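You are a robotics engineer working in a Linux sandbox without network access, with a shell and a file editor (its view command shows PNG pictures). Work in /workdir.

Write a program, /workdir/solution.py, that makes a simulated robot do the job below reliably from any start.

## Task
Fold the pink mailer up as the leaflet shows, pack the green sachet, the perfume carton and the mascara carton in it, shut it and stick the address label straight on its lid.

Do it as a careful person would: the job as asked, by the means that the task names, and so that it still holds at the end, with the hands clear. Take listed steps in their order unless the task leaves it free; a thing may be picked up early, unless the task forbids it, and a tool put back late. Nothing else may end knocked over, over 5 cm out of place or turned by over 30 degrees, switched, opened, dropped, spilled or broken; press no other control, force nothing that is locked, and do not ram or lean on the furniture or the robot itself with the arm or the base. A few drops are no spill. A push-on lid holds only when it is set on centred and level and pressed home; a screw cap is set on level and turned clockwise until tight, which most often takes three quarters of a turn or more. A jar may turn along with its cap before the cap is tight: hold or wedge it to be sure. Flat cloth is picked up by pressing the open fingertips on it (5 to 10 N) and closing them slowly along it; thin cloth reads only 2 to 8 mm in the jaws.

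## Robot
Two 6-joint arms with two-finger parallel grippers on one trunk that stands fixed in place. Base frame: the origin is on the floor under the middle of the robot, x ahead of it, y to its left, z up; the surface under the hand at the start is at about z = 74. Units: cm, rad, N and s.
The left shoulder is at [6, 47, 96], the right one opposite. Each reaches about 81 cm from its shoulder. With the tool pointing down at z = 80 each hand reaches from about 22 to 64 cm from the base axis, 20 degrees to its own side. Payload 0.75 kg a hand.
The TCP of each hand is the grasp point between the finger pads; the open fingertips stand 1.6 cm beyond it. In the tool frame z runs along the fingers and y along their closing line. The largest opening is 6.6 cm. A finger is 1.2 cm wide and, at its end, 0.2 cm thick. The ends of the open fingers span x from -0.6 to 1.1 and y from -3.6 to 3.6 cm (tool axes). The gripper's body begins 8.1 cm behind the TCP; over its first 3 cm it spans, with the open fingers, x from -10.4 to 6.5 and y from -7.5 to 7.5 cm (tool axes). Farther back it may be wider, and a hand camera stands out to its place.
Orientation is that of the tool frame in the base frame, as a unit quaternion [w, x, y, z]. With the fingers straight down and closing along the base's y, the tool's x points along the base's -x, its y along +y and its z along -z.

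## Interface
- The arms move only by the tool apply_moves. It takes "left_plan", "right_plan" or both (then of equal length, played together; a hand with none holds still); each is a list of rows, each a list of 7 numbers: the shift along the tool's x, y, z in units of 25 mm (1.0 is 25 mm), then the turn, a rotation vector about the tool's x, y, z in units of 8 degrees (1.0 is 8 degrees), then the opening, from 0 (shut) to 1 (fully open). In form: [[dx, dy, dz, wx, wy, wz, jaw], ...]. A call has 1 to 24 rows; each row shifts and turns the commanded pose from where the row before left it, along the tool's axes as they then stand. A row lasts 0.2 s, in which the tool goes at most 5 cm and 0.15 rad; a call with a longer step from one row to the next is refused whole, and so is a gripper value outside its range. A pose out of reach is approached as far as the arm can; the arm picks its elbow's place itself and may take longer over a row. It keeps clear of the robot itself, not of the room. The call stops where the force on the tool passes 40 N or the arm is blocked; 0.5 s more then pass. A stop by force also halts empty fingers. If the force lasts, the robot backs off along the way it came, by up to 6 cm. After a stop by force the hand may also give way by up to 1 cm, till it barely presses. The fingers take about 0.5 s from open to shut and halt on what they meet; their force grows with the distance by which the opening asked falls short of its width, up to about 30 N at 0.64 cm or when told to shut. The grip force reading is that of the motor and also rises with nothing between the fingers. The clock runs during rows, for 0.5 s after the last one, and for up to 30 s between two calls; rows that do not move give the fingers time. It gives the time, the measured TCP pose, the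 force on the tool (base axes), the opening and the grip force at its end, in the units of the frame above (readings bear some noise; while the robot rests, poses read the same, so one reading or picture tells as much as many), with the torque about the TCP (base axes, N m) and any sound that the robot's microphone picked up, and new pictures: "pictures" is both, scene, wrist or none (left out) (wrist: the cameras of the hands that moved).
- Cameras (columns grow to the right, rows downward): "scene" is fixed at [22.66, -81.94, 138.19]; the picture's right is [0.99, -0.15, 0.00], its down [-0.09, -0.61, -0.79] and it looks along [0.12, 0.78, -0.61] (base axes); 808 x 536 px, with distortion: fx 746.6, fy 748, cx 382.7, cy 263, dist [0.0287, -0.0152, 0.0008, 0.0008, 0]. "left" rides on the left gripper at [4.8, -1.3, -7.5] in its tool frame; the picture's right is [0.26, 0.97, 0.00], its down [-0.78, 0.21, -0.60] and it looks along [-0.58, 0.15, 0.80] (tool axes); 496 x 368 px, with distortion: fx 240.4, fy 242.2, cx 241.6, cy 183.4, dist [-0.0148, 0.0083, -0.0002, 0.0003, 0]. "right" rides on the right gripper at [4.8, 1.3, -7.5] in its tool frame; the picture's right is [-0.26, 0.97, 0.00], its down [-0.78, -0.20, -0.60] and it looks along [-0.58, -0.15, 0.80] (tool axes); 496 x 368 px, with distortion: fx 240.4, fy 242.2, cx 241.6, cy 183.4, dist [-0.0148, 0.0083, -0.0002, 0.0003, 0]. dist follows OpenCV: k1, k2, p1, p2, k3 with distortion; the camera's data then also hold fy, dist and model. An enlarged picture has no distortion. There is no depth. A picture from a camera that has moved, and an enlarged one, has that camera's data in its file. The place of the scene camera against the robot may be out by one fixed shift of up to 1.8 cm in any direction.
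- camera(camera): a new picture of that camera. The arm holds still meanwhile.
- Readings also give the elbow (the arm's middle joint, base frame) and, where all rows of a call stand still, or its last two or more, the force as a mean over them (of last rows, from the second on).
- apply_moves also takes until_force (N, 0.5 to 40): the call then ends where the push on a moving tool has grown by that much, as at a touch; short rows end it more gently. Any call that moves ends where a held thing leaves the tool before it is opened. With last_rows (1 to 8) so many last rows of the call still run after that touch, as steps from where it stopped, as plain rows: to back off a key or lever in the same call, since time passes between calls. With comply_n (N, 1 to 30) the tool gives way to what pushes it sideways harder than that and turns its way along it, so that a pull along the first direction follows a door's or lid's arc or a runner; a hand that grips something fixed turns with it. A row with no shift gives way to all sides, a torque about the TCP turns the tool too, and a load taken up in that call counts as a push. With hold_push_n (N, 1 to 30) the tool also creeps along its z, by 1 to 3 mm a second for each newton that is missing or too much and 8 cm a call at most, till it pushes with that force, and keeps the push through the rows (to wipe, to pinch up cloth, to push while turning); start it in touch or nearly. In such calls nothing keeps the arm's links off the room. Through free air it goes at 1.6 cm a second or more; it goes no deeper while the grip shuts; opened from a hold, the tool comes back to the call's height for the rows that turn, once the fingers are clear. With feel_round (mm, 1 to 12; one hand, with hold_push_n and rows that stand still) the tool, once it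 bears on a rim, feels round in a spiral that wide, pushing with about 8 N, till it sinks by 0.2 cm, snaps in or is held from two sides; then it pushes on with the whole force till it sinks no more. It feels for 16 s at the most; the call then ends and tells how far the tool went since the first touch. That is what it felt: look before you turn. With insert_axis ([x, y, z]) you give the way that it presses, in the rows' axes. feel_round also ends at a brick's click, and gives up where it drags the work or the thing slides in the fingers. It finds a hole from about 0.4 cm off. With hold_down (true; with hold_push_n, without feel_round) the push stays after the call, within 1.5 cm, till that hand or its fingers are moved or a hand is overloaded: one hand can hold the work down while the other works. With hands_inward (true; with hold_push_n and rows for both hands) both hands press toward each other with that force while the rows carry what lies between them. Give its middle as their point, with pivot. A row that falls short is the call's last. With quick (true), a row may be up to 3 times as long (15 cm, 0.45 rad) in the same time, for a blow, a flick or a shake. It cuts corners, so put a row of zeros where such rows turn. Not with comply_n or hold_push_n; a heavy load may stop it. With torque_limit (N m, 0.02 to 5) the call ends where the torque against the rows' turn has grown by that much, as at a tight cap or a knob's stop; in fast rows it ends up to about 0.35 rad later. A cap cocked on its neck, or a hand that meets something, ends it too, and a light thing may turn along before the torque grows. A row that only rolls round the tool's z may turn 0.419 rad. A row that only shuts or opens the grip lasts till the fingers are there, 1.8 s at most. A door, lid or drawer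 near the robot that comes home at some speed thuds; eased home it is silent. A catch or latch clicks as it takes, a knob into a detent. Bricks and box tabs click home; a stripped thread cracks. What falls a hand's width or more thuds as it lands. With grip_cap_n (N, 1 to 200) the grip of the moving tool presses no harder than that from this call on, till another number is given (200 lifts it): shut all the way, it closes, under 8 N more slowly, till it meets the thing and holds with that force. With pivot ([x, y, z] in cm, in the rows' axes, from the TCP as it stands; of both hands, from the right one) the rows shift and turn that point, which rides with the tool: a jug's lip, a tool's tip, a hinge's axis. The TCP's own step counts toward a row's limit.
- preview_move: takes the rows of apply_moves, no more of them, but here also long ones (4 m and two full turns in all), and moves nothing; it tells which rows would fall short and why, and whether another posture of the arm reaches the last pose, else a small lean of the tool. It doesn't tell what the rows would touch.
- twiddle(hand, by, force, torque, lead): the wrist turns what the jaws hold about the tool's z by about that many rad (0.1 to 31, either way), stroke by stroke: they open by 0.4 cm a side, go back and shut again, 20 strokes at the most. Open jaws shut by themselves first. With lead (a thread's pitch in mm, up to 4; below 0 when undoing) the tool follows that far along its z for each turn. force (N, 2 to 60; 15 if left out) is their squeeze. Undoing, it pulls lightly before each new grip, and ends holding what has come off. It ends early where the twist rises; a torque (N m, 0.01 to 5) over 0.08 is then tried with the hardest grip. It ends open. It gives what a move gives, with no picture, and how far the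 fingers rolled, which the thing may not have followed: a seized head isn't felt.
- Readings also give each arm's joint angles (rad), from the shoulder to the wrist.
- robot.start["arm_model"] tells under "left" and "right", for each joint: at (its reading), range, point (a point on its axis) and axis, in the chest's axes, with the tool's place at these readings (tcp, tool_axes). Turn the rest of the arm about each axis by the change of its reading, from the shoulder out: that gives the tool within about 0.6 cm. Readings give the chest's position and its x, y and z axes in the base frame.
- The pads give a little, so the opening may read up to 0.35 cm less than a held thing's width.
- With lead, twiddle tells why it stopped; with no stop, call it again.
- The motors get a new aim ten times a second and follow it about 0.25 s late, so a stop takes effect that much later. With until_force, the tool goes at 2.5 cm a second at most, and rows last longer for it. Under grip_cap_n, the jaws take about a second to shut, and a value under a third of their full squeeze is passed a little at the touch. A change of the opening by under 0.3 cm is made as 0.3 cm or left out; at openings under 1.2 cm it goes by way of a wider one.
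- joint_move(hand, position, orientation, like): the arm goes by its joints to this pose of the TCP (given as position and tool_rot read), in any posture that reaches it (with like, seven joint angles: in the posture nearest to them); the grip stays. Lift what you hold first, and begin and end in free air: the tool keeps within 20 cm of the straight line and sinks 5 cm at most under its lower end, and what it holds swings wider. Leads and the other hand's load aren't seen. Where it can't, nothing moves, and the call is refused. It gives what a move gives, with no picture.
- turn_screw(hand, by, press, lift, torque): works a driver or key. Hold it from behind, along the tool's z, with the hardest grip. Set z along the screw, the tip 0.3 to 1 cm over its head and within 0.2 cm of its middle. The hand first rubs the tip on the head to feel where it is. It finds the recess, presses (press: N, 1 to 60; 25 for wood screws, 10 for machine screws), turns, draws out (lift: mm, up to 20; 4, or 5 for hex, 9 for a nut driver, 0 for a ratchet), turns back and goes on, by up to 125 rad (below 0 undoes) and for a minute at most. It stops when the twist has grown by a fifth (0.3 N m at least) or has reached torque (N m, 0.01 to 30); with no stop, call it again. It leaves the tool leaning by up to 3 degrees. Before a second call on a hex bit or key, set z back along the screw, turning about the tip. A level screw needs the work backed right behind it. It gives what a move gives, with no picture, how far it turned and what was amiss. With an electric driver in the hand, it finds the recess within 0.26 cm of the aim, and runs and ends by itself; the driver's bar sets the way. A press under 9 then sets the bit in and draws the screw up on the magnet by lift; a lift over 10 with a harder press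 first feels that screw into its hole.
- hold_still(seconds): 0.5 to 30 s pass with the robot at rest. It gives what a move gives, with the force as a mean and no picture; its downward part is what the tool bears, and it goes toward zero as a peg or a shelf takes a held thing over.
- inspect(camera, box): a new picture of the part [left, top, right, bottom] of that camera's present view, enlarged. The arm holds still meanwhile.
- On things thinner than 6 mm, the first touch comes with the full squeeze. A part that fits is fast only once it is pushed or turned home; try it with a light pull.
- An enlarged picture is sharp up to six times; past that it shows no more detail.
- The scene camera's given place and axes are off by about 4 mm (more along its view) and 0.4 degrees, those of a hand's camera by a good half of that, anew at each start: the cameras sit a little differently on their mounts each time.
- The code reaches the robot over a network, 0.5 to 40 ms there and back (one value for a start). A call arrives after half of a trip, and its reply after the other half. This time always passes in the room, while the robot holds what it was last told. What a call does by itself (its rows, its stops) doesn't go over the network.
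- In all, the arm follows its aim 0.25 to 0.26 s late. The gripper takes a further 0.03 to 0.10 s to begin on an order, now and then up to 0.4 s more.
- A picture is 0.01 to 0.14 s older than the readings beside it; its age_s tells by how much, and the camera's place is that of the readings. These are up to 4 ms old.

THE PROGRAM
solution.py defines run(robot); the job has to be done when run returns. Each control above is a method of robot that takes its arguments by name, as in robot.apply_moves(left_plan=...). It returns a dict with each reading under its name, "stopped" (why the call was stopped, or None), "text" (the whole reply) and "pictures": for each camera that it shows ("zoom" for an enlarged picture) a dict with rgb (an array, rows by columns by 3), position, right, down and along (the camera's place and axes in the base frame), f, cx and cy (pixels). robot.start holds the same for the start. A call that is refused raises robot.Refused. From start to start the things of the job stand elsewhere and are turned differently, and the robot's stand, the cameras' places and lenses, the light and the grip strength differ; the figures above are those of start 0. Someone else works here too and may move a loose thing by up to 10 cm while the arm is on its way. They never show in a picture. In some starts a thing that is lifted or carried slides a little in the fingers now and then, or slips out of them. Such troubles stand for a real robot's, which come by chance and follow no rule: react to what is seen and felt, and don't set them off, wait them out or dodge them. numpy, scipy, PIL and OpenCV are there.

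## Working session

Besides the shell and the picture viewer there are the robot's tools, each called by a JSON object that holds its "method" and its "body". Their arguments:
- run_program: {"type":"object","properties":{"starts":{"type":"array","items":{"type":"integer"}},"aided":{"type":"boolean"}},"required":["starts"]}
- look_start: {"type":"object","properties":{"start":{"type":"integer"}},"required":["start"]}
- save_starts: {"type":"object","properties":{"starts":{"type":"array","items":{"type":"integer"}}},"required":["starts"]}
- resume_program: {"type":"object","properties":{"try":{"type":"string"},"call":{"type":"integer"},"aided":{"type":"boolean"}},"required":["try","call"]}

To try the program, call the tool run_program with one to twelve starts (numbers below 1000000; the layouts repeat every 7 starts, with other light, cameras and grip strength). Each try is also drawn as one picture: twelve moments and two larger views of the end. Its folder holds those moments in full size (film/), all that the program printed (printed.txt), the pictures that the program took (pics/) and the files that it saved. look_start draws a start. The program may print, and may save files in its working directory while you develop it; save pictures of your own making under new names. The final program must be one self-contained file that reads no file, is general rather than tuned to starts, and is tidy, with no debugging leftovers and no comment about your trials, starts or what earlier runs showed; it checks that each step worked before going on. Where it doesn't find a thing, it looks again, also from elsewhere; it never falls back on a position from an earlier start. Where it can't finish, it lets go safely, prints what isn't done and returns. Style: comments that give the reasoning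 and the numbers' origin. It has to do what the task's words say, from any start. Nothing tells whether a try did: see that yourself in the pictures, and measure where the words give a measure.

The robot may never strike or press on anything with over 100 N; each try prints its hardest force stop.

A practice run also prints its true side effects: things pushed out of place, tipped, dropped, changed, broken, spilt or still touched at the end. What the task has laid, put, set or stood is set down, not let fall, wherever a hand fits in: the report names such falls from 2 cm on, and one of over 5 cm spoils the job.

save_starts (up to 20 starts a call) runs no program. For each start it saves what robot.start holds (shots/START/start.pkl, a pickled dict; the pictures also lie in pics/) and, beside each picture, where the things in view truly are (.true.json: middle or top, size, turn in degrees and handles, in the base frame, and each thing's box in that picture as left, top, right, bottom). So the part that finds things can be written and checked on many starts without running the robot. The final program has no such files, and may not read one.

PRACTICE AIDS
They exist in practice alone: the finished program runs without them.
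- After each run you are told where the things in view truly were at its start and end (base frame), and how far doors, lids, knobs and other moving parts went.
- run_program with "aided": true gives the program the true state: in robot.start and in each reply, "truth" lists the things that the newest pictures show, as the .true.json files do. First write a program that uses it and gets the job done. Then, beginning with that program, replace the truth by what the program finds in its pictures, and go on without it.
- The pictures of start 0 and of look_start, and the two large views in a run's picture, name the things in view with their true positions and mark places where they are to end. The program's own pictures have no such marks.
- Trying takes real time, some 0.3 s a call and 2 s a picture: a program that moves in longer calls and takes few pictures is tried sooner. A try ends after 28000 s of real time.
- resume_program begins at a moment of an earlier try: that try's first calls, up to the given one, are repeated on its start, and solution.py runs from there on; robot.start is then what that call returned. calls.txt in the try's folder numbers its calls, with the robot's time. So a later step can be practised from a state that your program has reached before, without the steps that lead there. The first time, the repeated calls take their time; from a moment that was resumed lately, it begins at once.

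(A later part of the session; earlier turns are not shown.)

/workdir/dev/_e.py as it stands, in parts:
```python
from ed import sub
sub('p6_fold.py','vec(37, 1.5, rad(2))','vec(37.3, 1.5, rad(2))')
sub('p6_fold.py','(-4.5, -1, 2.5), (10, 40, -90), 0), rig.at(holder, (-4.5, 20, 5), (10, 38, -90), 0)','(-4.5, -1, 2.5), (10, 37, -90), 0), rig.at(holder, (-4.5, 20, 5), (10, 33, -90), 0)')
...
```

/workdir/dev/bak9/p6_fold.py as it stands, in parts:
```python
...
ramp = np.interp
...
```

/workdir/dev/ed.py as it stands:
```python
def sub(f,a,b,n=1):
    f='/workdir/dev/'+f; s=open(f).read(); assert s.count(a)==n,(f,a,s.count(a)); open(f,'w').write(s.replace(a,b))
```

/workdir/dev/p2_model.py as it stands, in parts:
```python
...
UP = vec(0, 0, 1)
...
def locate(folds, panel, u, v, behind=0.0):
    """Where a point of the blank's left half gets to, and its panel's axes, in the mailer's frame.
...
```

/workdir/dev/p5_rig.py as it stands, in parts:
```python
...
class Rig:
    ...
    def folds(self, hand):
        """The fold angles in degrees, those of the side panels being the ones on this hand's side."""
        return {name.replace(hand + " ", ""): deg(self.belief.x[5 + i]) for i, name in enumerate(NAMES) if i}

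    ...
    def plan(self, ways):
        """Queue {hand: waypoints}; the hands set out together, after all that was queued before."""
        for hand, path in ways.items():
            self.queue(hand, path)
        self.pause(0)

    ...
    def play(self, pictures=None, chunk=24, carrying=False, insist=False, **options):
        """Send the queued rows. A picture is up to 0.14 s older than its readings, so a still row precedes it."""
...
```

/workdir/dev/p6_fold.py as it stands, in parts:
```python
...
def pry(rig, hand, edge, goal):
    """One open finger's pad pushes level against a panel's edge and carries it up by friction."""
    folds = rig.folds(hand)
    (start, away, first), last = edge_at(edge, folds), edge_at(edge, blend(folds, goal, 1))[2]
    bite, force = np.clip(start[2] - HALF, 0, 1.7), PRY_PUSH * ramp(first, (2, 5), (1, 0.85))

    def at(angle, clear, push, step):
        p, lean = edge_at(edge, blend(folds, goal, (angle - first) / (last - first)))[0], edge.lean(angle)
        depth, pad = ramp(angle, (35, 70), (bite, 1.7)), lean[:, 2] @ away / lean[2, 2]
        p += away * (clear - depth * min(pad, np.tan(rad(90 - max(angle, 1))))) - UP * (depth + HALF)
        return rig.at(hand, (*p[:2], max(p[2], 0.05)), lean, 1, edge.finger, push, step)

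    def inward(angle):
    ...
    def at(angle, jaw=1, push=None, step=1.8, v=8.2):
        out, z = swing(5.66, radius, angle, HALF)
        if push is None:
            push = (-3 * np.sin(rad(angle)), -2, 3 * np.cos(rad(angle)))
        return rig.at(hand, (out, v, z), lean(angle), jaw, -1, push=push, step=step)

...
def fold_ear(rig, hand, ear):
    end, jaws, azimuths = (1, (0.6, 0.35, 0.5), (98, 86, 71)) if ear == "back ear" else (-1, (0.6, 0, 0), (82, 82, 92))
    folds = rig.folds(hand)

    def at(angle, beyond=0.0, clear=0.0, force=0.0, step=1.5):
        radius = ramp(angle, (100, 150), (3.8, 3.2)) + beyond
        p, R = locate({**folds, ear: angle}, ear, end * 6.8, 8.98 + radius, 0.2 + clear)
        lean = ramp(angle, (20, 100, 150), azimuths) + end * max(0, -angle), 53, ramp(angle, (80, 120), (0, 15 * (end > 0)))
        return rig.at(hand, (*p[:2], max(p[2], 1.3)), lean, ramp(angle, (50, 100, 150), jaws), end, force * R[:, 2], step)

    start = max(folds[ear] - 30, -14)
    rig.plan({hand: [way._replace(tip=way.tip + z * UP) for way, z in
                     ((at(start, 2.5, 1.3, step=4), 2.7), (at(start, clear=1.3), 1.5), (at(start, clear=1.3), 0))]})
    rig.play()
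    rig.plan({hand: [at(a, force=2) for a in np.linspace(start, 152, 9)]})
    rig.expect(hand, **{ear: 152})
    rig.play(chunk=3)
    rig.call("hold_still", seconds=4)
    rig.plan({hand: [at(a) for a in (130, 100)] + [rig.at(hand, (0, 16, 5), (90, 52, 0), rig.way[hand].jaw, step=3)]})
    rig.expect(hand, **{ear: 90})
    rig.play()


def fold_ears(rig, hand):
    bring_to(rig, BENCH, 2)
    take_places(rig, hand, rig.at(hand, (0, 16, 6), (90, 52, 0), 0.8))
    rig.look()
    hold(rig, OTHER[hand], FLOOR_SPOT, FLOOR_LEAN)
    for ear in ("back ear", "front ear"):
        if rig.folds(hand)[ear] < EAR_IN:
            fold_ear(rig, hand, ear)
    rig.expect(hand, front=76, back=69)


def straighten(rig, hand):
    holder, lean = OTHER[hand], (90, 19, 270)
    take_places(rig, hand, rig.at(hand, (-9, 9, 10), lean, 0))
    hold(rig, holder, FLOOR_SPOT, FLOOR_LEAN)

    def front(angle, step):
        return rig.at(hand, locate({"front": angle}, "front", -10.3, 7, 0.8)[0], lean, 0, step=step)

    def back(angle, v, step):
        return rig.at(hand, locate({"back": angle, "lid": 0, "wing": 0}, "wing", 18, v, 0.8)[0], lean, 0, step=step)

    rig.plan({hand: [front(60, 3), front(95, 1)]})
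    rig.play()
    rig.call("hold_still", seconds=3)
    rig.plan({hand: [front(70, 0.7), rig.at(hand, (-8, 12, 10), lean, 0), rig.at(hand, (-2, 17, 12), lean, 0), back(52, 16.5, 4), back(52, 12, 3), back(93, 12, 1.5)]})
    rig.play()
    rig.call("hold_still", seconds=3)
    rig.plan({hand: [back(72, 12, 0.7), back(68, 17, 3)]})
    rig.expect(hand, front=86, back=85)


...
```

```bash
cd /workdir/runs && cut -c1-260 069_start135/log.txt | sed -n 8,150p
```

```text
== mark job0 call 6 t 16.0
== mark done find the blank call 6 t 16.0
>> done: find the blank 6 16
7 22 park<withdraw l 3.2 13.2 1.5 F -0 0 -4 w0.0/25; r 3.0 12.6 1.4 F 1 -1 -4 w0.0/25;  | 37.9 0.5 -0.3
8 26 park<withdraw l -2.1 23.0 17.2 F 6 -4 -1 w6.6/0; r -2.0 23.1 17.1 F 6 -3 0 w6.6/0;  | 37.9 0.5 -0.3
   LOOK 0.3s pose err 0.6 0.3 0.4 |  | unseen []
== mark job1 call 8 t 26.4
9 31 lift_edge<crease_front l -10.1 2.6 4.7 F -3 7 2 w6.6/0; r 4.5 -0.7 3.0 F -6 5 3 w0.0/25;  | 37.9 0.5 0.0
   LOOK 0.2s pose err 0.7 0.3 0.1 |  | unseen []
10 33 pry<lift_edge l -9.8 3.1 0.3 F -0 -3 3 w6.6/0; r 4.6 -0.6 0.3 F -7 6 22 w0.0/25;  | 38.0 0.6 -0.0
11 34 pry<lift_edge l -8.5 3.3 0.2 F -14 7 15 w6.6/0; r 4.5 -0.6 0.3 F -1 7 22 w0.0/25;  | 38.0 0.6 -0.1
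  !! ['stopped in row 6 (right hand): the force on the tool passed its limit at 40 N (the readings are from after the stop); the commanded pose is now the measured one']
12 36 pry<lift_edge l -7.9 3.5 1.2 F -2 6 2 w6.6/0; r 4.8 -0.6 0.3 F 1 -1 -1 w0.0/25;  | 38.6 0.6 -0.6
>> prying the front panel again: stopped in row 6 (right hand): the force on the tool passed its limit at 40 N (the readings are from after the stop); the commanded pose is now the measured one
13 38 lift_edge<crease_front l -10.1 3.0 5.6 F 0 -2 -4 w6.6/0; r 4.3 -0.3 2.6 F 6 -5 -4 w0.0/25;  | 38.3 0.3 -0.5
   LOOK 0.4s pose err 0.6 0.4 0.2 |  | unseen []
14 41 pry<lift_edge l -10.2 2.9 0.2 F -3 5 13 w6.6/0; r 4.4 -0.4 0.3 F -6 5 20 w0.0/25;  | 38.4 0.4 -0.5
15 42 pry<lift_edge l -8.6 2.7 0.2 F -15 10 16 w6.6/0; r 4.3 -0.3 0.2 F 3 3 19 w0.0/25;  | 38.4 0.4 -0.5
16 44 pry<lift_edge l -8.2 2.9 1.8 F -12 0 -6 w6.6/0; r 4.4 -0.3 0.2 F 6 -1 16 w0.0/25; F=13 | 38.5 0.5 -1.0 z74.2 t1
17 45 pry<lift_edge l -7.9 3.1 2.7 F -12 1 -6 w6.6/0; r 4.5 -0.3 0.3 F 11 -5 16 w0.0/26; F=18 B=2 | 38.6 0.5 -1.0 z74.3 t2
18 48 lift_edge<crease_front l -10.2 2.7 5.3 F -1 1 -4 w6.6/0; r 4.1 -0.3 2.7 F 6 -5 -4 w0.0/25; F=2 B=0 | 38.5 0.3 -1.3
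   LOOK 0.3s pose err 0.7 0.4 0.3 |  | unseen []
19 50 pry<lift_edge l -10.5 3.0 0.2 F -3 3 10 w6.6/0; r 4.3 -0.2 0.2 F -6 5 20 w0.0/25;  | 38.5 0.3 -1.3
20 52 pry<lift_edge l -8.5 3.2 0.3 F -11 4 10 w6.6/0; r 4.2 -0.1 0.1 F 2 3 18 w0.0/25;  | 38.5 0.3 -1.3
21 54 pry<lift_edge l -8.2 3.2 1.6 F -14 3 -5 w6.6/0; r 4.3 -0.1 0.2 F 3 5 20 w0.0/25; F=14 | 38.6 0.4 -1.4
22 55 pry<lift_edge l -7.9 3.2 2.5 F -12 3 -6 w6.6/1; r 4.3 -0.2 0.3 F 1 5 18 w0.0/25; F=21 | 38.6 0.3 -1.5
23 57 lift_edge<crease_front l -10.3 2.7 5.4 F -1 1 -4 w6.6/0; r 4.3 -0.2 2.8 F 6 -5 -5 w0.0/25; F=5 | 38.6 0.3 -1.2
   LOOK 0.3s pose err 0.6 0.4 0.3 |  | unseen []
24 62 park<withdraw l -2.2 22.7 16.9 F 3 -3 -1 w6.6/0; r -2.1 23.3 17.1 F 5 -4 0 w6.6/0;  | 38.6 0.3 -1.1
   LOOK 0.3s pose err 0.6 0.4 0.2 |  | unseen []
== mark job1 call 24 t 62.4
25 68 park<withdraw l 2.0 13.1 2.5 F -1 1 -4 w0.0/25; r 2.3 12.9 2.9 F 1 -2 -3 w0.0/25;  | 36.4 1.3 0.5
26 73 park<withdraw l -2.4 22.9 16.9 F 6 -4 0 w6.6/0; r -1.9 23.2 17.5 F 5 -3 -1 w6.6/0;  | 36.4 1.3 0.5
   LOOK 0.3s pose err 0.5 0.4 0.2 |  | unseen []
== mark job1 call 26 t 72.6
27 78 lift_edge<crease_wing l 16.8 11.1 3.5 F -9 6 1 w6.6/0; r 17.0 3.0 3.1 F -9 6 2 w0.0/25;  | 36.4 1.3 0.5
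   LOOK 0.2s pose err 0.7 0.4 0.3 |  | unseen []
28 80 pry<lift_edge l 16.7 10.9 0.2 F -15 10 19 w6.6/0; r 16.8 3.1 0.2 F -4 4 18 w0.0/25;  | 36.4 1.3 0.5
29 81 pry<lift_edge l 17.0 10.3 0.2 F -15 24 17 w6.6/0; r 16.8 3.1 0.2 F -4 10 18 w0.0/25;  | 36.6 1.5 0.1
30 83 pry<lift_edge l 17.2 9.9 1.3 F 12 5 -3 w6.6/0; r 17.0 3.1 0.2 F 1 6 16 w0.0/25; Lw=12 | 36.7 1.4 -0.7
31 85 pry<lift_edge l 14.7 4.3 3.4 F -8 8 2 w6.6/0; r 17.0 3.2 0.1 F -1 5 16 w0.0/25; Lw=9 | 36.8 1.5 -1.2
32 88 lift_edge<crease_wing l 16.8 11.1 5.9 F 0 -0 -3 w6.6/0; r 16.7 3.2 2.6 F 10 -6 -4 w0.0/25;  | 36.6 1.4 -1.6
   LOOK 0.4s pose err 0.7 0.5 0.4 |  | unseen []
33 90 pry<lift_edge l 16.4 11.0 0.2 F -16 11 19 w6.6/0; r 16.7 3.3 0.1 F 0 -2 19 w0.0/25;  | 36.6 1.4 -1.6
34 92 pry<lift_edge l 16.8 10.2 0.2 F -16 23 19 w6.6/0; r 16.8 3.1 0.2 F -1 6 19 w0.0/24;  | 36.7 1.6 -1.7
35 94 pry<lift_edge l 17.2 8.6 2.6 F -0 8 -1 w6.6/0; r 16.8 3.2 0.2 F -2 5 19 w0.0/25; Lw=45 | 36.9 1.7 -2.7
36 95 pry<lift_edge l 15.7 5.7 3.0 F -8 10 2 w6.6/0; r 16.8 3.2 0.2 F -1 5 19 w0.0/25; Lw=79 | 36.9 1.7 -2.7
37 97 lift_edge<crease_wing l 16.9 10.7 5.7 F -1 -1 -4 w6.6/0; r 16.6 3.4 2.6 F 8 -5 -4 w0.0/25; Lw=37 | 36.5 1.6 -3.1
   LOOK 0.4s pose err 0.7 0.5 0.3 |  | unseen []
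38 103 park<withdraw l -2.5 23.0 16.7 F 5 -4 -0 w6.6/0; r -1.9 23.3 17.3 F 4 -4 -1 w6.6/0;  | 36.5 1.6 -3.1
   LOOK 0.3s pose err 0.5 0.4 0.3 |  | unseen []
== mark job1 call 38 t 102.7
39 108 raise_back<achieve l 16.1 15.2 11.3 F 0 1 2 w6.6/0; r 0.1 -2.8 3.1 F -2 7 3 w0.0/22;  | 36.5 1.6 -3.1
40 112 raise_back<achieve l 16.0 14.7 10.7 F 5 -1 0 w6.6/0;  | 36.5 1.6 -3.1
   LOOK 0.3s pose err 0.6 0.4 0.4 |  | unseen []
41 116 raise_back<achieve l 16.7 6.4 2.8 F -6 5 5 w6.6/0; r 0.1 -2.7 0.2 F -3 6 17 w0.0/23; B=1 | 36.6 1.6 -3.0
42 120 raise_back<achieve l -1.1 7.6 9.5 F 6 -2 -4 w6.6/0; B=108 Lid=5 | 36.5 1.6 -3.3
43 123 raise_back<achieve l 2.0 5.1 10.4 F 4 -2 10 w0.2/32; B=111 Lid=-3 Lw=5 | 36.5 1.7 -3.2
44 124 raise_back<achieve r 0.0 -2.7 1.0 F 1 -2 -3 w0.0/22;  | 36.5 1.7 -3.3
45 126 raise_back<achieve r -4.1 20.1 5.5 F 1 -4 -3 w0.0/23;  | 36.5 1.6 -3.0
46 128 raise_back<achieve l -1.3 5.2 8.5 F 3 -3 4 w0.2/32; B=131 Lid=-5 | 36.5 1.8 -3.4
47 129 raise_back<achieve l -3.5 4.8 6.9 F 3 -2 10 w0.2/32; B=140 Lid=5 Lbe=-5 Lw=1 | 36.2 1.7 0.5
48 130 raise_back<achieve l -3.9 4.8 6.3 F 3 -0 16 w0.3/32; B=142 Lbe=-10 Lw=-1 | 36.2 1.6 1.9
50 139 raise_back<achieve l 6.5 5.3 10.9 F -4 3 8 w0.2/32; B=90 Lid=-5 Lbe=-12 Lw=8 | 37.4 1.3 0.7
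51 145 park<withdraw l 0.8 20.5 16.1 F 8 -2 -1 w5.8/0; r -2.0 23.4 17.7 F -2 1 -4 w6.6/0; Lw=12 | 37.5 1.3 0.7
52 147 park<withdraw l -2.3 22.8 16.6 F 6 -3 1 w6.4/0;  | 37.4 1.3 0.7
   LOOK 0.8s pose err 0.5 0.3 0.2 | B 86/90? Lid 0/-5? Rbe -11/0? | unseen []
== mark job1 call 52 t 147.3
53 153 raise_front<achieve l -10.2 -2.1 4.9 F -3 9 1 w6.4/0; r 2.1 7.7 3.5 F -4 4 4 w0.0/25; B=86 Lid=0 Rbe=-12 | 37.4 1.3 0.6
   LOOK 0.3s pose err 0.6 0.4 0.3 |  | unseen []
54 155 pry<raise_front l -10.2 -2.2 0.3 F -3 4 15 w6.5/0; r 1.9 8.0 0.3 F -2 6 19 w0.0/25;  | 37.4 1.3 0.8
55 157 pry<raise_front l -8.4 -2.3 0.3 F -15 12 12 w6.6/4; r 1.9 8.1 0.2 F 5 3 17 w0.0/25;  | 37.5 1.3 0.6
56 159 pry<raise_front l -7.9 -1.7 1.3 F -10 3 -5 w6.6/5; r 1.9 8.1 0.2 F 3 3 17 w0.0/25; F=15 | 37.9 1.4 -1.6
57 161 pry<raise_front l -4.5 -2.3 4.0 F -9 9 1 w6.5/2; r 1.9 8.0 0.2 F -0 3 16 w0.0/25; F=62 | 38.1 1.5 -2.6
58 162 pry<raise_front l -2.9 -2.3 4.2 F -10 10 2 w6.5/2; r 2.0 7.9 0.3 F 2 2 17 w0.0/25; F=77 | 38.2 1.5 -3.1
59 164 raise_front<achieve l -0.5 -2.0 3.1 F -9 14 14 w2.0/2; r 2.0 7.9 0.2 F 3 0 16 w0.0/25; F=141 B=85 Lfe=-11 Rfe=-11 | 38.5 1.6 -5.1
61 176 park<withdraw l -2.2 22.9 16.5 F 4 -3 0 w6.6/0; r -1.8 21.1 16.0 F -1 0 -3 w4.2/0; F?145 Lfe=-8 Rfe=-8 | 38.1 1.2 -5.9
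62 177 park<withdraw r -2.1 23.1 17.3 F -0 -0 -4 w6.6/0;  | 38.1 1.2 -5.9
   LOOK 0.9s pose err 0.5 0.4 0.4 | F 85/145? | unseen []
== mark job1 call 62 t 177.3
== mark done raise the front and back walls call 62 t 177.3
>> done: raise the front and back walls 62 177
63 182 fold_ears<achieve l -0.3 15.5 5.3 F -5 2 4 w5.3/0; r -1.2 2.9 2.8 F -0 -1 2 w0.0/25; F=84 B=83 | 38.1 1.2 -6.0
   LOOK 0.3s pose err 0.6 0.4 0.6 |  | unseen []
64 185 fold_ear<fold_ears l 6.4 13.0 1.4 F -8 5 9 w4.0/0; r -0.9 3.2 0.2 F -1 1 18 w0.0/25; B=38 Lbe=-4 | 38.6 0.9 -9.7
65 186 fold_ear<fold_ears l 2.5 12.4 0.7 F 6 -1 -4 w4.0/0; B=59 Lbe=-8 Rbe=-8 | 38.6 0.9 -9.7
66 188 fold_ear<fold_ears l -0.3 9.9 1.5 F 6 -2 -4 w3.3/0;  | 38.6 0.9 -9.7
67 189 fold_ear<fold_ears l 0.4 7.0 1.7 F 5 -2 -5 w2.6/0;  | 38.6 0.9 -9.7
68 190 fold_ear<fold_ears l 2.4 5.2 1.7 F 0 0 -1 w3.3/0;  | 38.6 0.9 -9.7
70 197 fold_ear<fold_ears l -0.3 15.5 4.5 F 6 -3 -5 w3.3/0;  | 38.6 0.9 -9.7
71 199 fold_ear<fold_ears l -6.6 12.6 1.2 F -3 2 4 w3.9/0; F=81 Lfe=-11 | 38.6 0.9 -9.7
72 200 fold_ear<fold_ears l -3.3 12.7 1.4 F -5 1 3 w3.9/0; Lfe=-8 | 38.6 0.9 -9.7
73 201 fold_ear<fold_ears l -1.1 11.0 1.1 F -6 9 4 w2.6/5; F=92 Lfe=54 | 38.7 0.9 -9.7
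74 203 fold_ear<fold_ears l -2.2 8.1 1.4 F -4 4 3 w0.4/0; F=74 B=60 Lfe=115 | 38.6 0.7 -8.5
75 204 fold_ear<fold_ears l -4.2 6.1 1.1 F -1 4 3 w0.0/25; F=67 Lfe=167 | 38.6 0.7 -8.5
77 210 fold_ear<fold_ears l -0.1 15.4 4.6 F -2 1 -5 w0.0/25; Lfe=97 | 38.6 0.7 -8.5
78 215 park<withdraw l -2.4 22.8 16.7 F 7 -3 0 w6.6/0; r -2.1 23.3 17.5 F -1 0 -3 w6.6/0;  | 38.5 0.6 -8.5
   LOOK 1.0s pose err 0.4 0.4 0.5 |  | unseen []
== mark job2 call 78 t 215.4
79 222 park<withdraw l -1.1 13.0 0.7 F -0 0 -4 w0.0/25; r 0.4 13.4 1.7 F 1 0 -4 w0.0/24;  | 38.0 0.8 -0.7
80 226 park<withdraw l -2.4 22.8 16.8 F 2 -1 -3 w6.6/0; r -2.1 23.2 17.4 F 1 -2 -2 w6.6/0;  | 38.0 0.8 -0.7
   LOOK 0.4s pose err 0.4 0.3 0.2 |  | unseen []
== mark job2 call 80 t 226.5
81 231 fold_ears<achieve l -0.5 15.6 5.8 F -3 2 3 w5.3/0; r -1.2 3.0 2.8 F -1 0 2 w0.0/25; B=62 | 38.0 0.8 -0.7
   LOOK 0.3s pose err 0.5 0.4 0.2 |  | unseen []
82 234 fold_ear<fold_ears l 5.7 12.3 1.1 F -7 3 6 w4.0/0; r -1.1 3.2 0.2 F -4 5 19 w0.0/25; B=19 Lbe=-2 | 38.2 0.7 -2.0
83 235 fold_ear<fold_ears l 2.9 12.5 0.8 F 5 -1 -4 w4.0/0; B=36 Lbe=-4 | 38.2 0.7 -2.0
84 237 fold_ear<fold_ears l 0.5 9.8 2.7 F 5 -2 -5 w3.4/0;  | 38.2 0.7 -2.0
85 238 fold_ear<fold_ears l 1.1 7.1 2.9 F 4 -0 -3 w2.7/0; Lfe=103 | 38.2 0.7 -2.0
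86 239 fold_ear<fold_ears l 2.9 5.3 1.8 F -3 3 4 w3.3/0; F=69 Lfe=113 Rbe=-4 | 38.2 0.7 -2.1
88 246 fold_ear<fold_ears l -0.5 15.8 4.7 F 5 -3 -5 w3.3/0; Lfe=97 | 38.2 0.8 -2.0
89 251 park<withdraw l -2.4 22.8 16.5 F 6 -3 -1 w6.5/0; r -2.0 23.1 17.5 F 1 -1 -3 w6.6/0;  | 38.2 0.7 -2.0
   LOOK 0.9s pose err 0.4 0.4 0.3 |  | unseen []
== mark job2 call 89 t 251.0
90 256 fold_ears<achieve l -0.2 15.7 5.6 F -4 3 2 w5.3/0; r -1.1 3.0 3.0 F -1 1 2 w0.0/25; B=37 | 38.2 0.7 -2.0
   LOOK 0.3s pose err 0.5 0.4 0.3 |  | unseen []
91 259 fold_ear<fold_ears l 5.6 12.4 1.2 F -7 3 6 w3.9/0; r -1.2 3.1 0.2 F -1 1 17 w0.0/24; B=19 Lbe=-2 | 38.2 0.6 -2.1
92 260 fold_ear<fold_ears l 3.6 12.5 0.9 F 7 -1 -5 w3.9/0; B=34 Lbe=-3 | 38.2 0.7 -2.1
93 262 fold_ear<fold_ears l 1.7 9.7 3.2 F 6 -2 -5 w3.4/0;  | 38.2 0.7 -2.1
94 263 fold_ear<fold_ears l 2.2 7.7 3.5 F 4 -2 -4 w2.7/0;  | 38.2 0.7 -2.1
95 264 fold_ear<fold_ears l 3.0 6.0 3.1 F 1 -1 2 w3.0/0;  | 38.2 0.7 -2.1
96 265 fold_ear<fold_ears l 3.7 5.3 1.9 F 2 -1 3 w3.3/0; Lfe=101 | 38.2 0.7 -2.1
98 271 fold_ear<fold_ears l -0.4 15.5 4.6 F 5 -3 -5 w3.4/0; F=67 Lfe=92 | 38.2 0.7 -2.1
99 276 park<withdraw l -2.4 22.9 16.6 F 6 -2 0 w6.6/0; r -2.2 23.1 17.3 F -1 -1 -4 w6.6/0;  | 38.1 0.5 -2.2
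   LOOK 0.8s pose err 0.4 0.4 0.4 |  | unseen []
== mark job2 call 99 t 276.2
>> gave up on the left ears at 99
```

View /workdir/runs/069_start135/film.png

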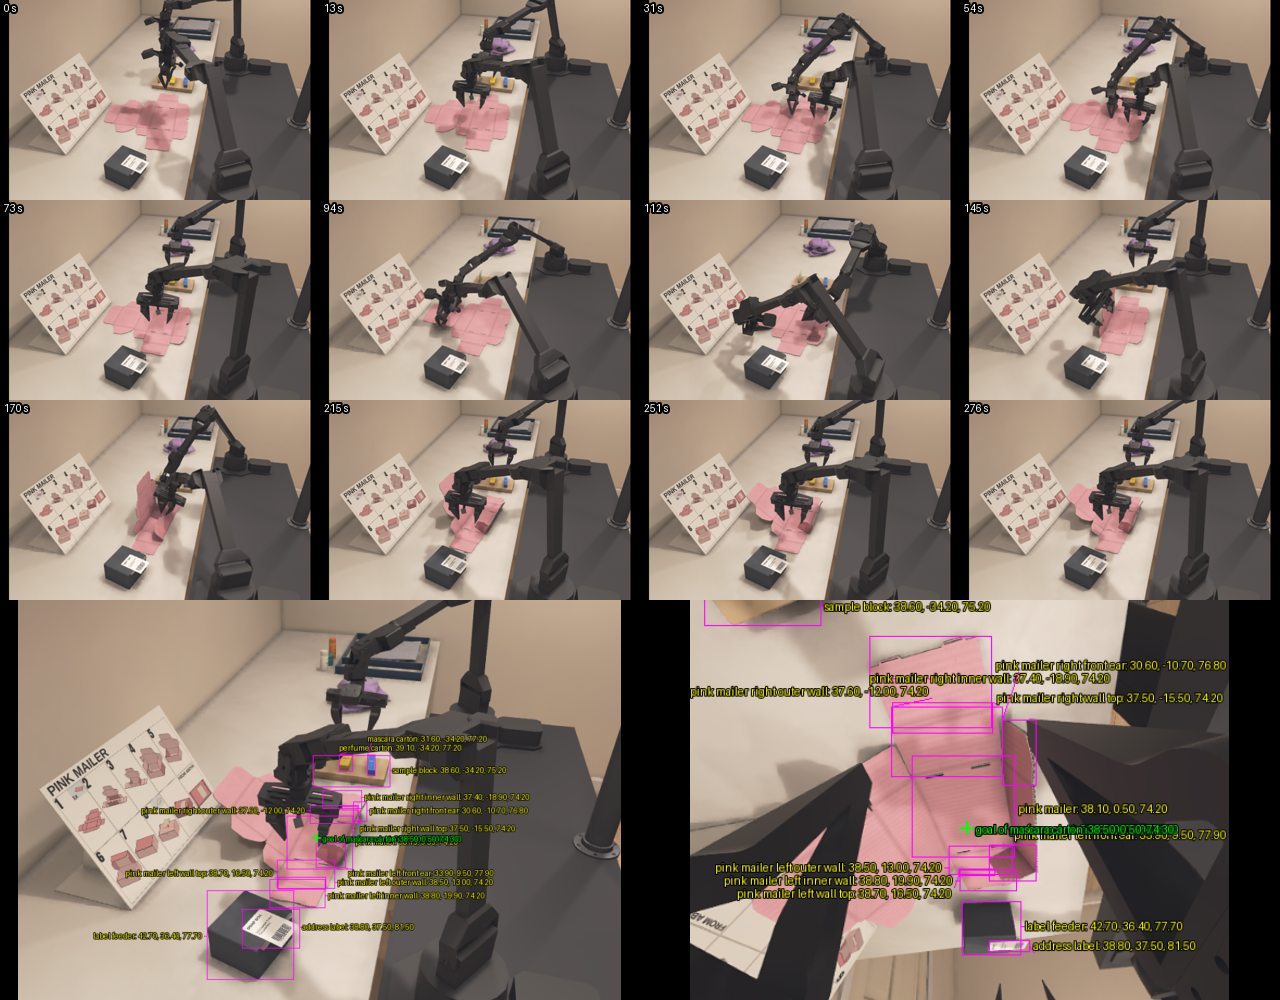

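```bash
cd /workdir/runs && for s in 134 138 140; do echo "--- $s"; grep -n -B4 -A3 '!!.*40 N' 069_start$s/log.txt | grep -v '>>' | cut -c1-200 | sed 's/(the readings.*//' ; done; grep -c . 069_start140/calls.txt; sed -n 9,14p 069_start140/calls.txt | cut -c1-300
```

```text
--- 134
20-12 44 lift_edge<crease_front l -10.1 3.3 4.2 F -2 5 1 w6.6/0; r 4.6 -0.5 2.8 F -6 6 3 w0.0/18;  | 38.1 1.2 -0.3
21-   LOOK 0.2s pose err 0.5 0.1 -0.2 |  | unseen []
22-13 46 pry<lift_edge l -10.1 3.3 0.3 F -4 6 10 w6.6/1; r 4.6 -0.6 0.2 F -3 2 18 w0.0/18;  | 38.1 1.2 -0.4
23-14 48 pry<lift_edge l -8.5 3.3 0.2 F -17 8 7 w6.6/1; r 4.5 -0.6 0.2 F 6 -1 18 w0.0/17;  | 38.1 1.2 -0.3
24:  !! ['stopped in row 6 (right hand): the force on the tool passed its limit at 40 N 
25-15 50 pry<lift_edge l -8.3 3.3 1.1 F -2 3 2 w6.6/0; r 4.6 -0.5 0.2 F 1 -1 1 w0.0/18;  | 38.4 1.1 -0.3
27-16 52 lift_edge<crease_front l -9.9 3.2 5.2 F 1 1 -5 w6.6/0; r 4.0 -0.4 2.9 F 7 -6 -4 w0.0/19;  | 38.1 0.8 -0.3
28-   LOOK 0.4s pose err 0.5 0.1 -0.0 |  | unseen []
29-17 55 pry<lift_edge l -10.0 3.2 0.3 F -6 10 15 w6.6/1; r 4.2 -0.2 0.2 F -4 3 19 w0.0/18;  | 38.2 0.9 -0.2
30-18 56 pry<lift_edge l -8.4 3.0 0.3 F -16 10 12 w6.6/1; r 4.1 -0.2 0.2 F -1 7 21 w0.0/18;  | 38.2 0.9 -0.2
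31:  !! ['stopped in row 4 (right hand): the force on the tool passed its limit at 40 N 
32-19 57 pry<lift_edge l -8.1 3.2 0.6 F -0 2 2 w6.6/0; r 4.3 -0.2 0.2 F -0 -1 2 w0.0/18; F=2 | 38.5 1.0 -0.9
34-20 60 lift_edge<crease_front l -9.9 2.9 5.4 F 0 1 -4 w6.6/0; r 4.1 -0.3 2.8 F 4 -4 -4 w0.0/17;  | 38.2 0.7 -0.8
--- 138
15-== mark job1 call 9 t 29.3
16-10 34 lift_edge<crease_front l -10.1 2.8 4.3 F -1 4 2 w6.6/0; r 4.3 -0.5 3.1 F -6 5 3 w0.0/16;  | 37.9 1.3 -1.9
17-   LOOK 0.2s pose err -0.1 -0.0 0.5 |  | unseen []
18-11 36 pry<lift_edge l -10.1 3.0 0.3 F -3 4 10 w6.6/0; r 4.2 -0.4 0.2 F -5 4 19 w0.0/16;  | 38.0 1.3 -1.6
19:  !! ['stopped in row 4 (right hand): the force on the tool passed its limit at 40 N 
20-12 38 pry<lift_edge l -8.4 3.2 0.3 F 1 -3 2 w6.6/0; r 4.3 -0.4 0.2 F 0 -0 1 w0.0/15;  | 38.1 1.4 -1.9
22-13 40 lift_edge<crease_front l -10.1 3.0 5.7 F -1 1 -4 w6.6/0; r 4.0 -0.3 2.5 F 3 -4 -5 w0.0/16;  | 37.8 1.0 -2.1
--- 140
22-13 47 pry<lift_edge l -10.1 3.3 0.2 F -4 5 9 w6.6/0; r 4.5 -0.5 0.2 F -3 3 20 w0.0/26;  | 38.7 1.6 -0.4
23-14 48 pry<lift_edge l -8.4 3.5 0.2 F -15 6 6 w6.6/0; r 4.5 -0.5 0.2 F 3 3 19 w0.0/26;  | 38.7 1.6 -0.4
24-15 50 pry<lift_edge l -8.2 3.5 2.1 F -15 2 -6 w6.6/0; r 4.4 -0.4 0.1 F 3 4 20 w0.0/26; F=16 | 38.8 1.6 -0.5
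25-16 52 pry<lift_edge l -7.5 3.5 3.4 F -13 4 -3 w6.6/0; r 4.4 -0.4 0.1 F 5 2 20 w0.0/26; F=31 | 38.8 1.6 -0.5
26:  !! ['stopped in row 2 (right hand): the force on the tool passed its limit at 40 N 
27-17 52 lift_edge<crease_front l -7.4 3.7 3.4 F -2 5 0 w6.6/0; r 4.6 -0.4 0.1 F 1 -0 3 w0.0/25; F=9 | 38.9 1.6 -0.5
29-18 54 back_off<withdraw l -7.9 3.3 9.6 F 0 -1 -4 w6.6/0; r 4.6 3.1 4.7 F 7 -6 -4 w2.0/0;  | 38.7 0.9 -0.2
256
9 30.2 s apply_moves
10 35.9 s apply_moves
11 40.2 s apply_moves
12 44.4 s apply_moves
13 46.8 s apply_moves
14 48.2 s apply_moves
```

```bash
cd /workdir/runs && for d in 06[5789]_start*; do echo -n "$d: "; grep -A1 '!!.*40 N' $d/log.txt | grep -v '^--' | sed -E 's/.*stopped in (row [0-9]+) \((.*) hand\).*/\1 \2/; s/^([0-9]+) [0-9]+ ([^ ]+) .*/@\1 \2;/' | tr '\n' ' '; echo; done; echo; grep -h 'fold_ear<' 06[89]_start*/log.txt | grep -E ' l (5|6|7)\.[0-9] 1[23]| r (5|6|7)\.[0-9] 1[23]' | cut -c1-170 | head -40
```

```text
065_start110: row 5 right @13 pry<lift_edge; row 6 right @146 lift_side<fold_side; 
065_start111: row 5 right @12 pry<lift_edge; row 19 left @33 raise_back<achieve; 
065_start112: 
065_start113: 
065_start114: 
065_start115: 
065_start116: 
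067_start120: 
067_start121: row 17 left @27 raise_back<achieve; row 14 right @171 unroll_side<fold_side; 
067_start122: row 6 right @12 pry<lift_edge; row 19 left @46 raise_back<achieve; row 13 left @198 park<withdraw; 
067_start123: 
067_start124: row 14 right @162 unroll_side<fold_side; 
067_start125: row 18 left @27 raise_back<achieve; row 6 left @109 pry<lift_edge; 
067_start126: 
068_start127: 
068_start128: 
068_start129: row 5 right @12 pry<lift_edge; 
068_start130: row 5 left @242 take_label<stick_label; 
068_start131: 
068_start132: 
068_start133: 
069_start134: row 6 right @15 pry<lift_edge; row 4 right @19 pry<lift_edge; 
069_start135: row 6 right @12 pry<lift_edge; 
069_start136: 
069_start137: 
069_start138: row 4 right @12 pry<lift_edge; 
069_start139: 
069_start140: row 2 right @17 lift_edge<crease_front; 

61 201 fold_ear<fold_ears l 6.1 12.6 1.3 F -6 3 3 w4.0/0; r -0.9 2.8 0.3 F -0 -1 20 w0.0/25;  | 38.3 1.0 0.4
78 239 fold_ear<fold_ears l -1.4 2.7 0.2 F -1 1 22 w0.0/23; r 6.6 13.1 1.4 F -5 3 4 w4.0/0;  | 38.2 0.8 0.3
54 178 fold_ear<fold_ears l 6.2 12.8 1.6 F -6 3 3 w3.9/0; r -0.9 3.0 0.2 F -2 4 24 w0.0/22;  | 38.1 1.1 0.4
71 216 fold_ear<fold_ears l -1.4 2.8 0.1 F -0 -1 18 w0.0/23; r 6.6 13.1 1.1 F -6 3 4 w4.0/0;  | 38.0 0.9 0.7
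104 290 fold_ear<fold_ears l 6.2 12.8 1.2 F -6 2 3 w4.0/0; r -1.3 2.7 0.1 F -0 -0 20 w0.0/16;  | 38.9 0.9 0.5
121 327 fold_ear<fold_ears l -1.1 2.9 0.2 F -2 3 24 w0.0/18; r 6.2 12.4 1.5 F -6 3 3 w3.9/0;  | 38.8 0.7 0.6
58 188 fold_ear<fold_ears l 6.5 12.7 1.4 F -7 3 4 w3.9/0; r -1.1 3.0 0.2 F -3 5 25 w0.0/26;  | 38.9 0.3 -4.6
75 226 fold_ear<fold_ears l -1.2 2.6 0.3 F -7 6 22 w0.0/25; r 6.6 12.9 1.3 F -6 4 4 w4.0/0;  | 38.8 0.1 -4.5
59 191 fold_ear<fold_ears l 6.2 12.9 1.2 F -8 3 3 w4.0/0; r -1.2 3.1 0.1 F -3 4 20 w0.0/22;  | 38.5 0.2 -5.2
76 228 fold_ear<fold_ears l -1.5 2.8 0.1 F 1 -0 18 w0.0/22; r 6.6 12.9 1.5 F -4 3 3 w4.0/0;  | 38.5 0.2 -5.0
56 178 fold_ear<fold_ears l 6.2 12.4 1.6 F -6 2 4 w4.0/0; r -1.0 2.7 0.1 F -0 2 21 w0.0/20;  | 38.2 0.6 -3.9
73 216 fold_ear<fold_ears l -1.6 2.5 0.2 F -2 -1 16 w0.0/20; r 6.3 12.8 1.3 F -6 3 4 w4.0/0;  | 38.2 0.5 -3.9
58 189 fold_ear<fold_ears l 6.3 12.7 1.7 F -7 1 3 w4.0/0; r -1.0 3.2 0.2 F -2 2 22 w0.0/19;  | 38.8 0.7 -4.6
74 226 fold_ear<fold_ears l -1.2 2.7 0.2 F -2 2 19 w0.0/19; r 6.5 13.1 1.2 F -6 3 3 w4.0/0;  | 38.8 0.6 -4.6
66 199 fold_ear<fold_ears l 6.0 12.4 1.1 F -7 3 3 w4.0/0; r -1.1 3.1 0.3 F 1 -1 18 w0.0/19;  | 38.5 0.9 -3.7
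83 237 fold_ear<fold_ears l -1.5 2.4 0.2 F -0 2 24 w0.0/17; r 6.5 12.9 1.7 F -5 3 4 w4.0/0;  | 38.4 0.6 -3.5
64 185 fold_ear<fold_ears l 6.4 13.0 1.4 F -8 5 9 w4.0/0; r -0.9 3.2 0.2 F -1 1 18 w0.0/25; B=38 Lbe=-4 | 38.6 0.9 -9.7
82 234 fold_ear<fold_ears l 5.7 12.3 1.1 F -7 3 6 w4.0/0; r -1.1 3.2 0.2 F -4 5 19 w0.0/25; B=19 Lbe=-2 | 38.2 0.7 -2.0
91 259 fold_ear<fold_ears l 5.6 12.4 1.2 F -7 3 6 w3.9/0; r -1.2 3.1 0.2 F -1 1 17 w0.0/24; B=19 Lbe=-2 | 38.2 0.6 -2.1
53 178 fold_ear<fold_ears l 6.2 12.5 1.3 F -6 2 3 w4.0/0; r -1.2 3.1 0.2 F -3 6 24 w0.0/24;  | 38.6 1.1 0.6
70 216 fold_ear<fold_ears l -1.5 2.9 0.2 F -6 7 23 w0.0/23; r 6.5 12.8 1.3 F -6 3 4 w3.9/0;  | 38.6 1.0 0.8
59 189 fold_ear<fold_ears l 6.2 12.6 1.4 F -7 3 3 w4.0/0; r -1.3 3.1 0.2 F -2 3 20 w0.0/15;  | 38.9 0.4 -3.2
76 227 fold_ear<fold_ears l -1.3 2.6 0.2 F -1 1 19 w0.0/15; r 6.3 12.8 1.3 F -6 4 3 w4.0/0;  | 38.9 0.3 -3.2
62 197 fold_ear<fold_ears l 6.3 12.8 1.3 F -6 3 2 w3.9/0; r -1.3 2.8 0.2 F 0 1 17 w0.0/14;  | 38.6 1.2 -0.2
79 236 fold_ear<fold_ears l -1.5 2.9 0.1 F -8 9 24 w0.0/16; r 6.3 12.7 1.4 F -6 3 4 w4.0/0;  | 38.5 1.0 -0.1
51 168 fold_ear<fold_ears l 6.2 12.6 1.5 F -7 3 4 w4.0/0; r -1.0 3.1 0.1 F -2 2 22 w0.0/26;  | 38.4 0.9 -5.0
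67 207 fold_ear<fold_ears l -1.4 2.8 0.2 F -0 1 22 w0.0/24; r 6.5 13.0 1.3 F -5 3 3 w3.9/0;  | 38.3 0.8 -4.9
56 182 fold_ear<fold_ears l 6.1 12.2 1.6 F -7 1 3 w4.0/0; r -1.3 3.1 0.2 F 0 -0 19 w0.0/26;  | 38.7 0.7 -3.7
73 220 fold_ear<fold_ears l -1.5 2.5 0.2 F -1 1 16 w0.0/25; r 6.5 12.8 1.7 F -4 3 4 w4.0/0;  | 38.5 0.5 -3.5
```

```bash
cd /workdir/dev && mkdir -p bak13 && cp p*.py bak13/ && python - <<'EOF'
from ed import sub
sub('p6_fold.py','''    def at(angle, beyond=0.0, clear=0.0, force=0.0, step=1.5):
        radius = ramp(angle, (100, 150), (3.8, 3.2)) + beyond
        p, R = locate({**folds, ear: angle}, ear, end * 6.8, 8.98 + radius, 0.2 + clear)
        lean = ramp(angle, (20, 100, 150), azimuths) + end * max(0, -angle), 53, ramp(angle, (80, 120), (0, 15 * (end > 0)))
        return rig.at(hand, (*p[:2], max(p[2], 1.3)), lean, ramp(angle, (50, 100, 150), jaws), end, force * R[:, 2], step)

    start = max(folds[ear] - 30, -14)
    rig.plan({hand: [way._replace(tip=way.tip + z * UP) for way, z in
                     ((at(start, 2.5, 1.3, step=4), 2.7), (at(start, clear=1.3), 1.5), (at(start, clear=1.3), 0))]})
    rig.play()
''','''    def at(angle, beyond=0.0, clear=0.0, up=0.0, force=0.0, step=1.5):
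        radius = ramp(angle, (100, 150), (3.8, 3.2)) + beyond
        p, R = locate({**folds, ear: angle}, ear, end * (6.8 + up), 8.98 + radius, 0.2 + clear)
        lean = ramp(angle, (20, 100, 150), azimuths) + end * max(0, -angle), 53, ramp(angle, (80, 120), (0, 15 * (end > 0)))
        jaw = ramp(angle, (50, 100, 150), jaws) + 0.1 * clear
        return rig.at(hand, (*p[:2], max(p[2], 1.3 + 0.8 * up)), lean, jaw, end, force * R[:, 2], step)

    start = max(folds[ear] - 30, -14)
    rig.plan({hand: [at(start, 4, 2, 3, step=4), at(start, 0, 2, 1.5), at(start, 0, 1.3)]})
    rig.play()
''')
sub('p6_fold.py','''[rig.at(hand, (0, 16, 5), (90, 52, 0), rig.way[hand].jaw, step=3)]''','''[rig.at(hand, (0, 16.5, 5), (90, 52, 0), rig.way[hand].jaw, step=3)]''')
sub('p6_fold.py','''rig.at(hand, (0, 16, 6), (90, 52, 0), 0.8))''','''rig.at(hand, (0, 17, 6), (90, 52, 0), 0.8))''')
sub('p6_fold.py','''    rig.plan({hand: [front(60, 3), front(95, 1)]})
''','''    folds = rig.folds(hand)
    rig.plan({hand: [front(min(60, folds["front"] - 7), 3), front(95, 1)]})
''')
sub('p6_fold.py','''    rig.plan({hand: [front(70, 0.7), rig.at(hand, (-8, 12, 10), lean, 0), rig.at(hand, (-2, 17, 12), lean, 0), back(52, 16.5, 4), back(52, 12, 3), back(93, 12, 1.5)]})
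''','''    behind = min(52, folds["back"] - 10)
    rig.plan({hand: [front(70, 0.7), rig.at(hand, (-8, 12, 10), lean, 0), rig.at(hand, (-2, 17, 12), lean, 0),
                     back(behind, 16.5, 4), back(behind, 12, 3), back((behind + 93) / 2, 12, 1.5), back(93, 12, 1.5)]})
''')
EOF
grep -n "straighten" p*.py; grep -h -A8 'straighten' ../runs/069_start13[467]/log.txt | cut -c1-200 | head -50; grep -h "fold_ears<achieve" -A1 ../runs/069*/log.txt | cut -c1-200 | head -40
```

```text
p6_fold.py:307:def straighten(rig, hand):
p9_job.py:25:        achieve(rig, "setting the walls upright", upright, partial(straighten, hand="right"))
99 274 straighten<achieve l -1.4 2.2 0.2 F -2 1 24 w0.0/18; r -8.6 7.9 6.0 F -2 5 2 w0.0/18;  | 38.3 0.7 -3.7
100 275 straighten<achieve r -6.3 7.2 5.0 F -6 5 2 w0.0/18; F=92 | 38.3 0.7 -3.7
102 283 straighten<achieve r 5.9 12.2 12.6 F 8 -5 -1 w0.0/18; F=86 B=92 Lid=4 Rw=3 | 38.3 0.7 -3.6
104 292 park<withdraw l -2.1 19.6 14.9 F -0 -0 -4 w3.3/0; r -2.1 23.3 17.4 F 5 -4 -0 w6.6/0; Rw=2 | 38.2 0.9 -3.7
105 294 park<withdraw l -2.3 22.7 16.9 F 1 -0 -4 w6.5/0;  | 38.2 0.9 -3.7
   LOOK 0.7s pose err 0.4 0.1 0.1 | B 87/92? Lid 0/4? | unseen []
== mark job2 call 105 t 294.3
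== mark done fold the ears in call 105 t 294.3
>> done: fold the ears in 105 294
106 296 park<withdraw l -2.2 22.7 17.0 F 4 -3 -1 w6.5/0; r -2.2 23.3 17.3 F 3 -2 -1 w6.6/0;  | 38.2 0.9 -3.7
   LOOK 0.4s pose err 0.4 0.1 0.1 | B 87/92? Lid 0/4? | unseen []
--
86 251 straighten<achieve l -1.3 2.9 0.1 F 0 1 20 w0.0/22; r -8.5 7.9 5.7 F -3 4 2 w0.0/24;  | 38.6 1.0 0.7
87 253 straighten<achieve r -6.4 7.2 4.5 F -8 8 2 w0.0/25; F=92 | 38.6 1.0 0.7
89 261 straighten<achieve r 5.9 12.3 12.1 F 8 -5 -1 w0.0/25; F=85 B=92 Lid=4 Rw=4 | 38.6 1.0 0.9
91 270 park<withdraw l -1.8 19.8 15.1 F -0 1 -2 w3.3/0; r -2.1 23.3 16.9 F 6 -3 -1 w6.6/0; Rw=2 | 38.5 1.1 0.9
92 272 park<withdraw l -2.1 23.1 17.0 F -1 -1 -4 w6.6/0;  | 38.5 1.1 0.9
   LOOK 0.6s pose err -0.3 -0.0 -0.1 | B 87/92? Lid 0/4? | unseen []
== mark job2 call 92 t 271.7
== mark done fold the ears in call 92 t 271.7
>> done: fold the ears in 92 272
93 273 park<withdraw l -2.0 23.0 17.3 F 5 -4 0 w6.6/0; r -2.3 23.3 16.9 F -2 2 -3 w6.6/0;  | 38.5 1.1 0.9
   LOOK 0.3s pose err -0.3 -0.0 -0.2 | B 87/92? Lid 0/4? | unseen []
--
92 263 straighten<achieve l -1.4 2.8 0.2 F -3 4 20 w0.0/15; r -8.6 8.2 6.0 F -3 6 2 w0.0/16;  | 38.8 0.4 -3.2
93 264 straighten<achieve r -6.3 7.3 4.7 F -5 6 2 w0.0/17; F=92 | 38.8 0.4 -3.2
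95 273 straighten<achieve r 5.9 12.2 12.4 F 9 -6 -2 w0.0/16; F=85 B=92 Lid=4 Rw=3 | 38.8 0.4 -3.2
97 282 park<withdraw l -1.9 19.9 15.2 F -0 0 -4 w3.3/0; r -2.1 23.3 17.1 F 5 -4 -1 w6.6/0; Rw=2 | 38.8 0.5 -3.1
98 283 park<withdraw l -2.3 23.0 17.1 F 0 -0 -4 w6.6/0;  | 38.8 0.5 -3.1
   LOOK 0.6s pose err -0.3 0.3 0.0 | B 87/92? Lid 0/4? | unseen []
== mark job2 call 98 t 283.4
== mark done fold the ears in call 98 t 283.4
>> done: fold the ears in 98 283
99 285 park<withdraw l -2.1 23.0 17.2 F 3 -2 -2 w6.6/0; r -2.0 23.3 17.1 F 5 -3 -2 w6.6/0;  | 38.8 0.5 -3.1
   LOOK 0.3s pose err -0.3 0.3 0.0 | B 87/92? Lid 0/4? | unseen []
65 195 fold_ears<achieve l -0.1 15.6 5.8 F -4 3 3 w5.4/0; r -1.0 2.9 3.1 F 0 -1 2 w0.0/18; F=86 B=83 | 38.5 0.9 -3.7
   LOOK 0.3s pose err 0.4 -0.0 0.1 |  | unseen []
--
82 234 fold_ears<achieve l -1.4 2.4 2.6 F 1 -1 2 w0.0/17; r 0.2 16.1 6.4 F -3 3 2 w5.4/0;  | 38.4 0.7 -3.6
   LOOK 0.3s pose err 0.4 0.1 0.2 |  | unseen []
--
63 182 fold_ears<achieve l -0.3 15.5 5.3 F -5 2 4 w5.3/0; r -1.2 2.9 2.8 F -0 -1 2 w0.0/25; F=84 B=83 | 38.1 1.2 -6.0
   LOOK 0.3s pose err 0.6 0.4 0.6 |  | unseen []
--
81 231 fold_ears<achieve l -0.5 15.6 5.8 F -3 2 3 w5.3/0; r -1.2 3.0 2.8 F -1 0 2 w0.0/25; B=62 | 38.0 0.8 -0.7
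   LOOK 0.3s pose err 0.5 0.4 0.2 |  | unseen []
--
90 256 fold_ears<achieve l -0.2 15.7 5.6 F -4 3 2 w5.3/0; r -1.1 3.0 3.0 F -1 1 2 w0.0/25; B=37 | 38.2 0.7 -2.0
   LOOK 0.3s pose err 0.5 0.4 0.3 |  | unseen []
--
52 175 fold_ears<achieve l -0.2 15.5 6.0 F -2 3 3 w5.3/0; r -1.1 3.1 2.7 F -1 1 1 w0.0/25; F=84 B=80 | 38.6 1.1 0.6
   LOOK 0.3s pose err -0.4 0.0 -0.2 |  | unseen []
--
69 212 fold_ears<achieve l -1.5 3.0 2.6 F -3 3 2 w0.0/23; r 0.2 16.0 6.1 F -3 3 4 w5.3/0;  | 38.5 1.0 0.9
   LOOK 0.3s pose err -0.3 -0.0 -0.4 |  | unseen []
--
58 186 fold_ears<achieve l 0.0 15.8 6.0 F -4 2 4 w5.2/0; r -1.0 2.8 2.8 F 0 -2 3 w0.0/16; F=85 B=82 | 38.9 0.4 -3.3
   LOOK 0.3s pose err -0.2 0.4 0.2 |  | unseen []
--
75 224 fold_ears<achieve l -1.2 2.6 2.9 F -2 2 2 w0.0/15; r -0.1 15.8 6.3 F -3 3 2 w5.4/0;  | 38.9 0.3 -3.3
   LOOK 0.3s pose err -0.3 0.4 0.1 |  | unseen []
--
61 194 fold_ears<achieve l 0.0 16.1 6.1 F -4 2 2 w5.4/0; r -1.2 2.6 3.1 F -0 -1 2 w0.0/14; F=84 B=81 | 38.6 1.2 -0.2
   LOOK 0.3s pose err -0.2 0.0 0.3 |  | unseen []
--
78 232 fold_ears<achieve l -1.3 2.6 3.3 F 0 -2 2 w0.0/16; r 0.1 15.9 6.3 F -3 2 3 w5.4/0;  | 38.5 1.0 -0.1
   LOOK 0.4s pose err -0.2 0.1 0.2 |  | unseen []
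--
50 165 fold_ears<achieve l 0.1 15.7 6.2 F -3 2 3 w5.3/0; r -0.9 2.9 2.8 F 1 -1 2 w0.0/26; F=85 B=82 | 38.4 0.9 -4.9
   LOOK 0.3s pose err 0.1 -0.1 0.2 |  | unseen []
--
66 204 fold_ears<achieve l -1.2 2.5 3.2 F 1 -0 2 w0.0/25; r 0.2 16.1 6.0 F -4 2 2 w5.4/0;  | 38.3 0.8 -4.9
   LOOK 0.3s pose err 0.1 -0.1 0.0 |  | unseen []
--
55 179 fold_ears<achieve l 0.1 15.4 6.4 F -4 2 2 w5.2/0; r -1.1 2.9 3.1 F 1 -0 2 w0.0/26; F=85 B=82 | 38.7 0.7 -3.7
```

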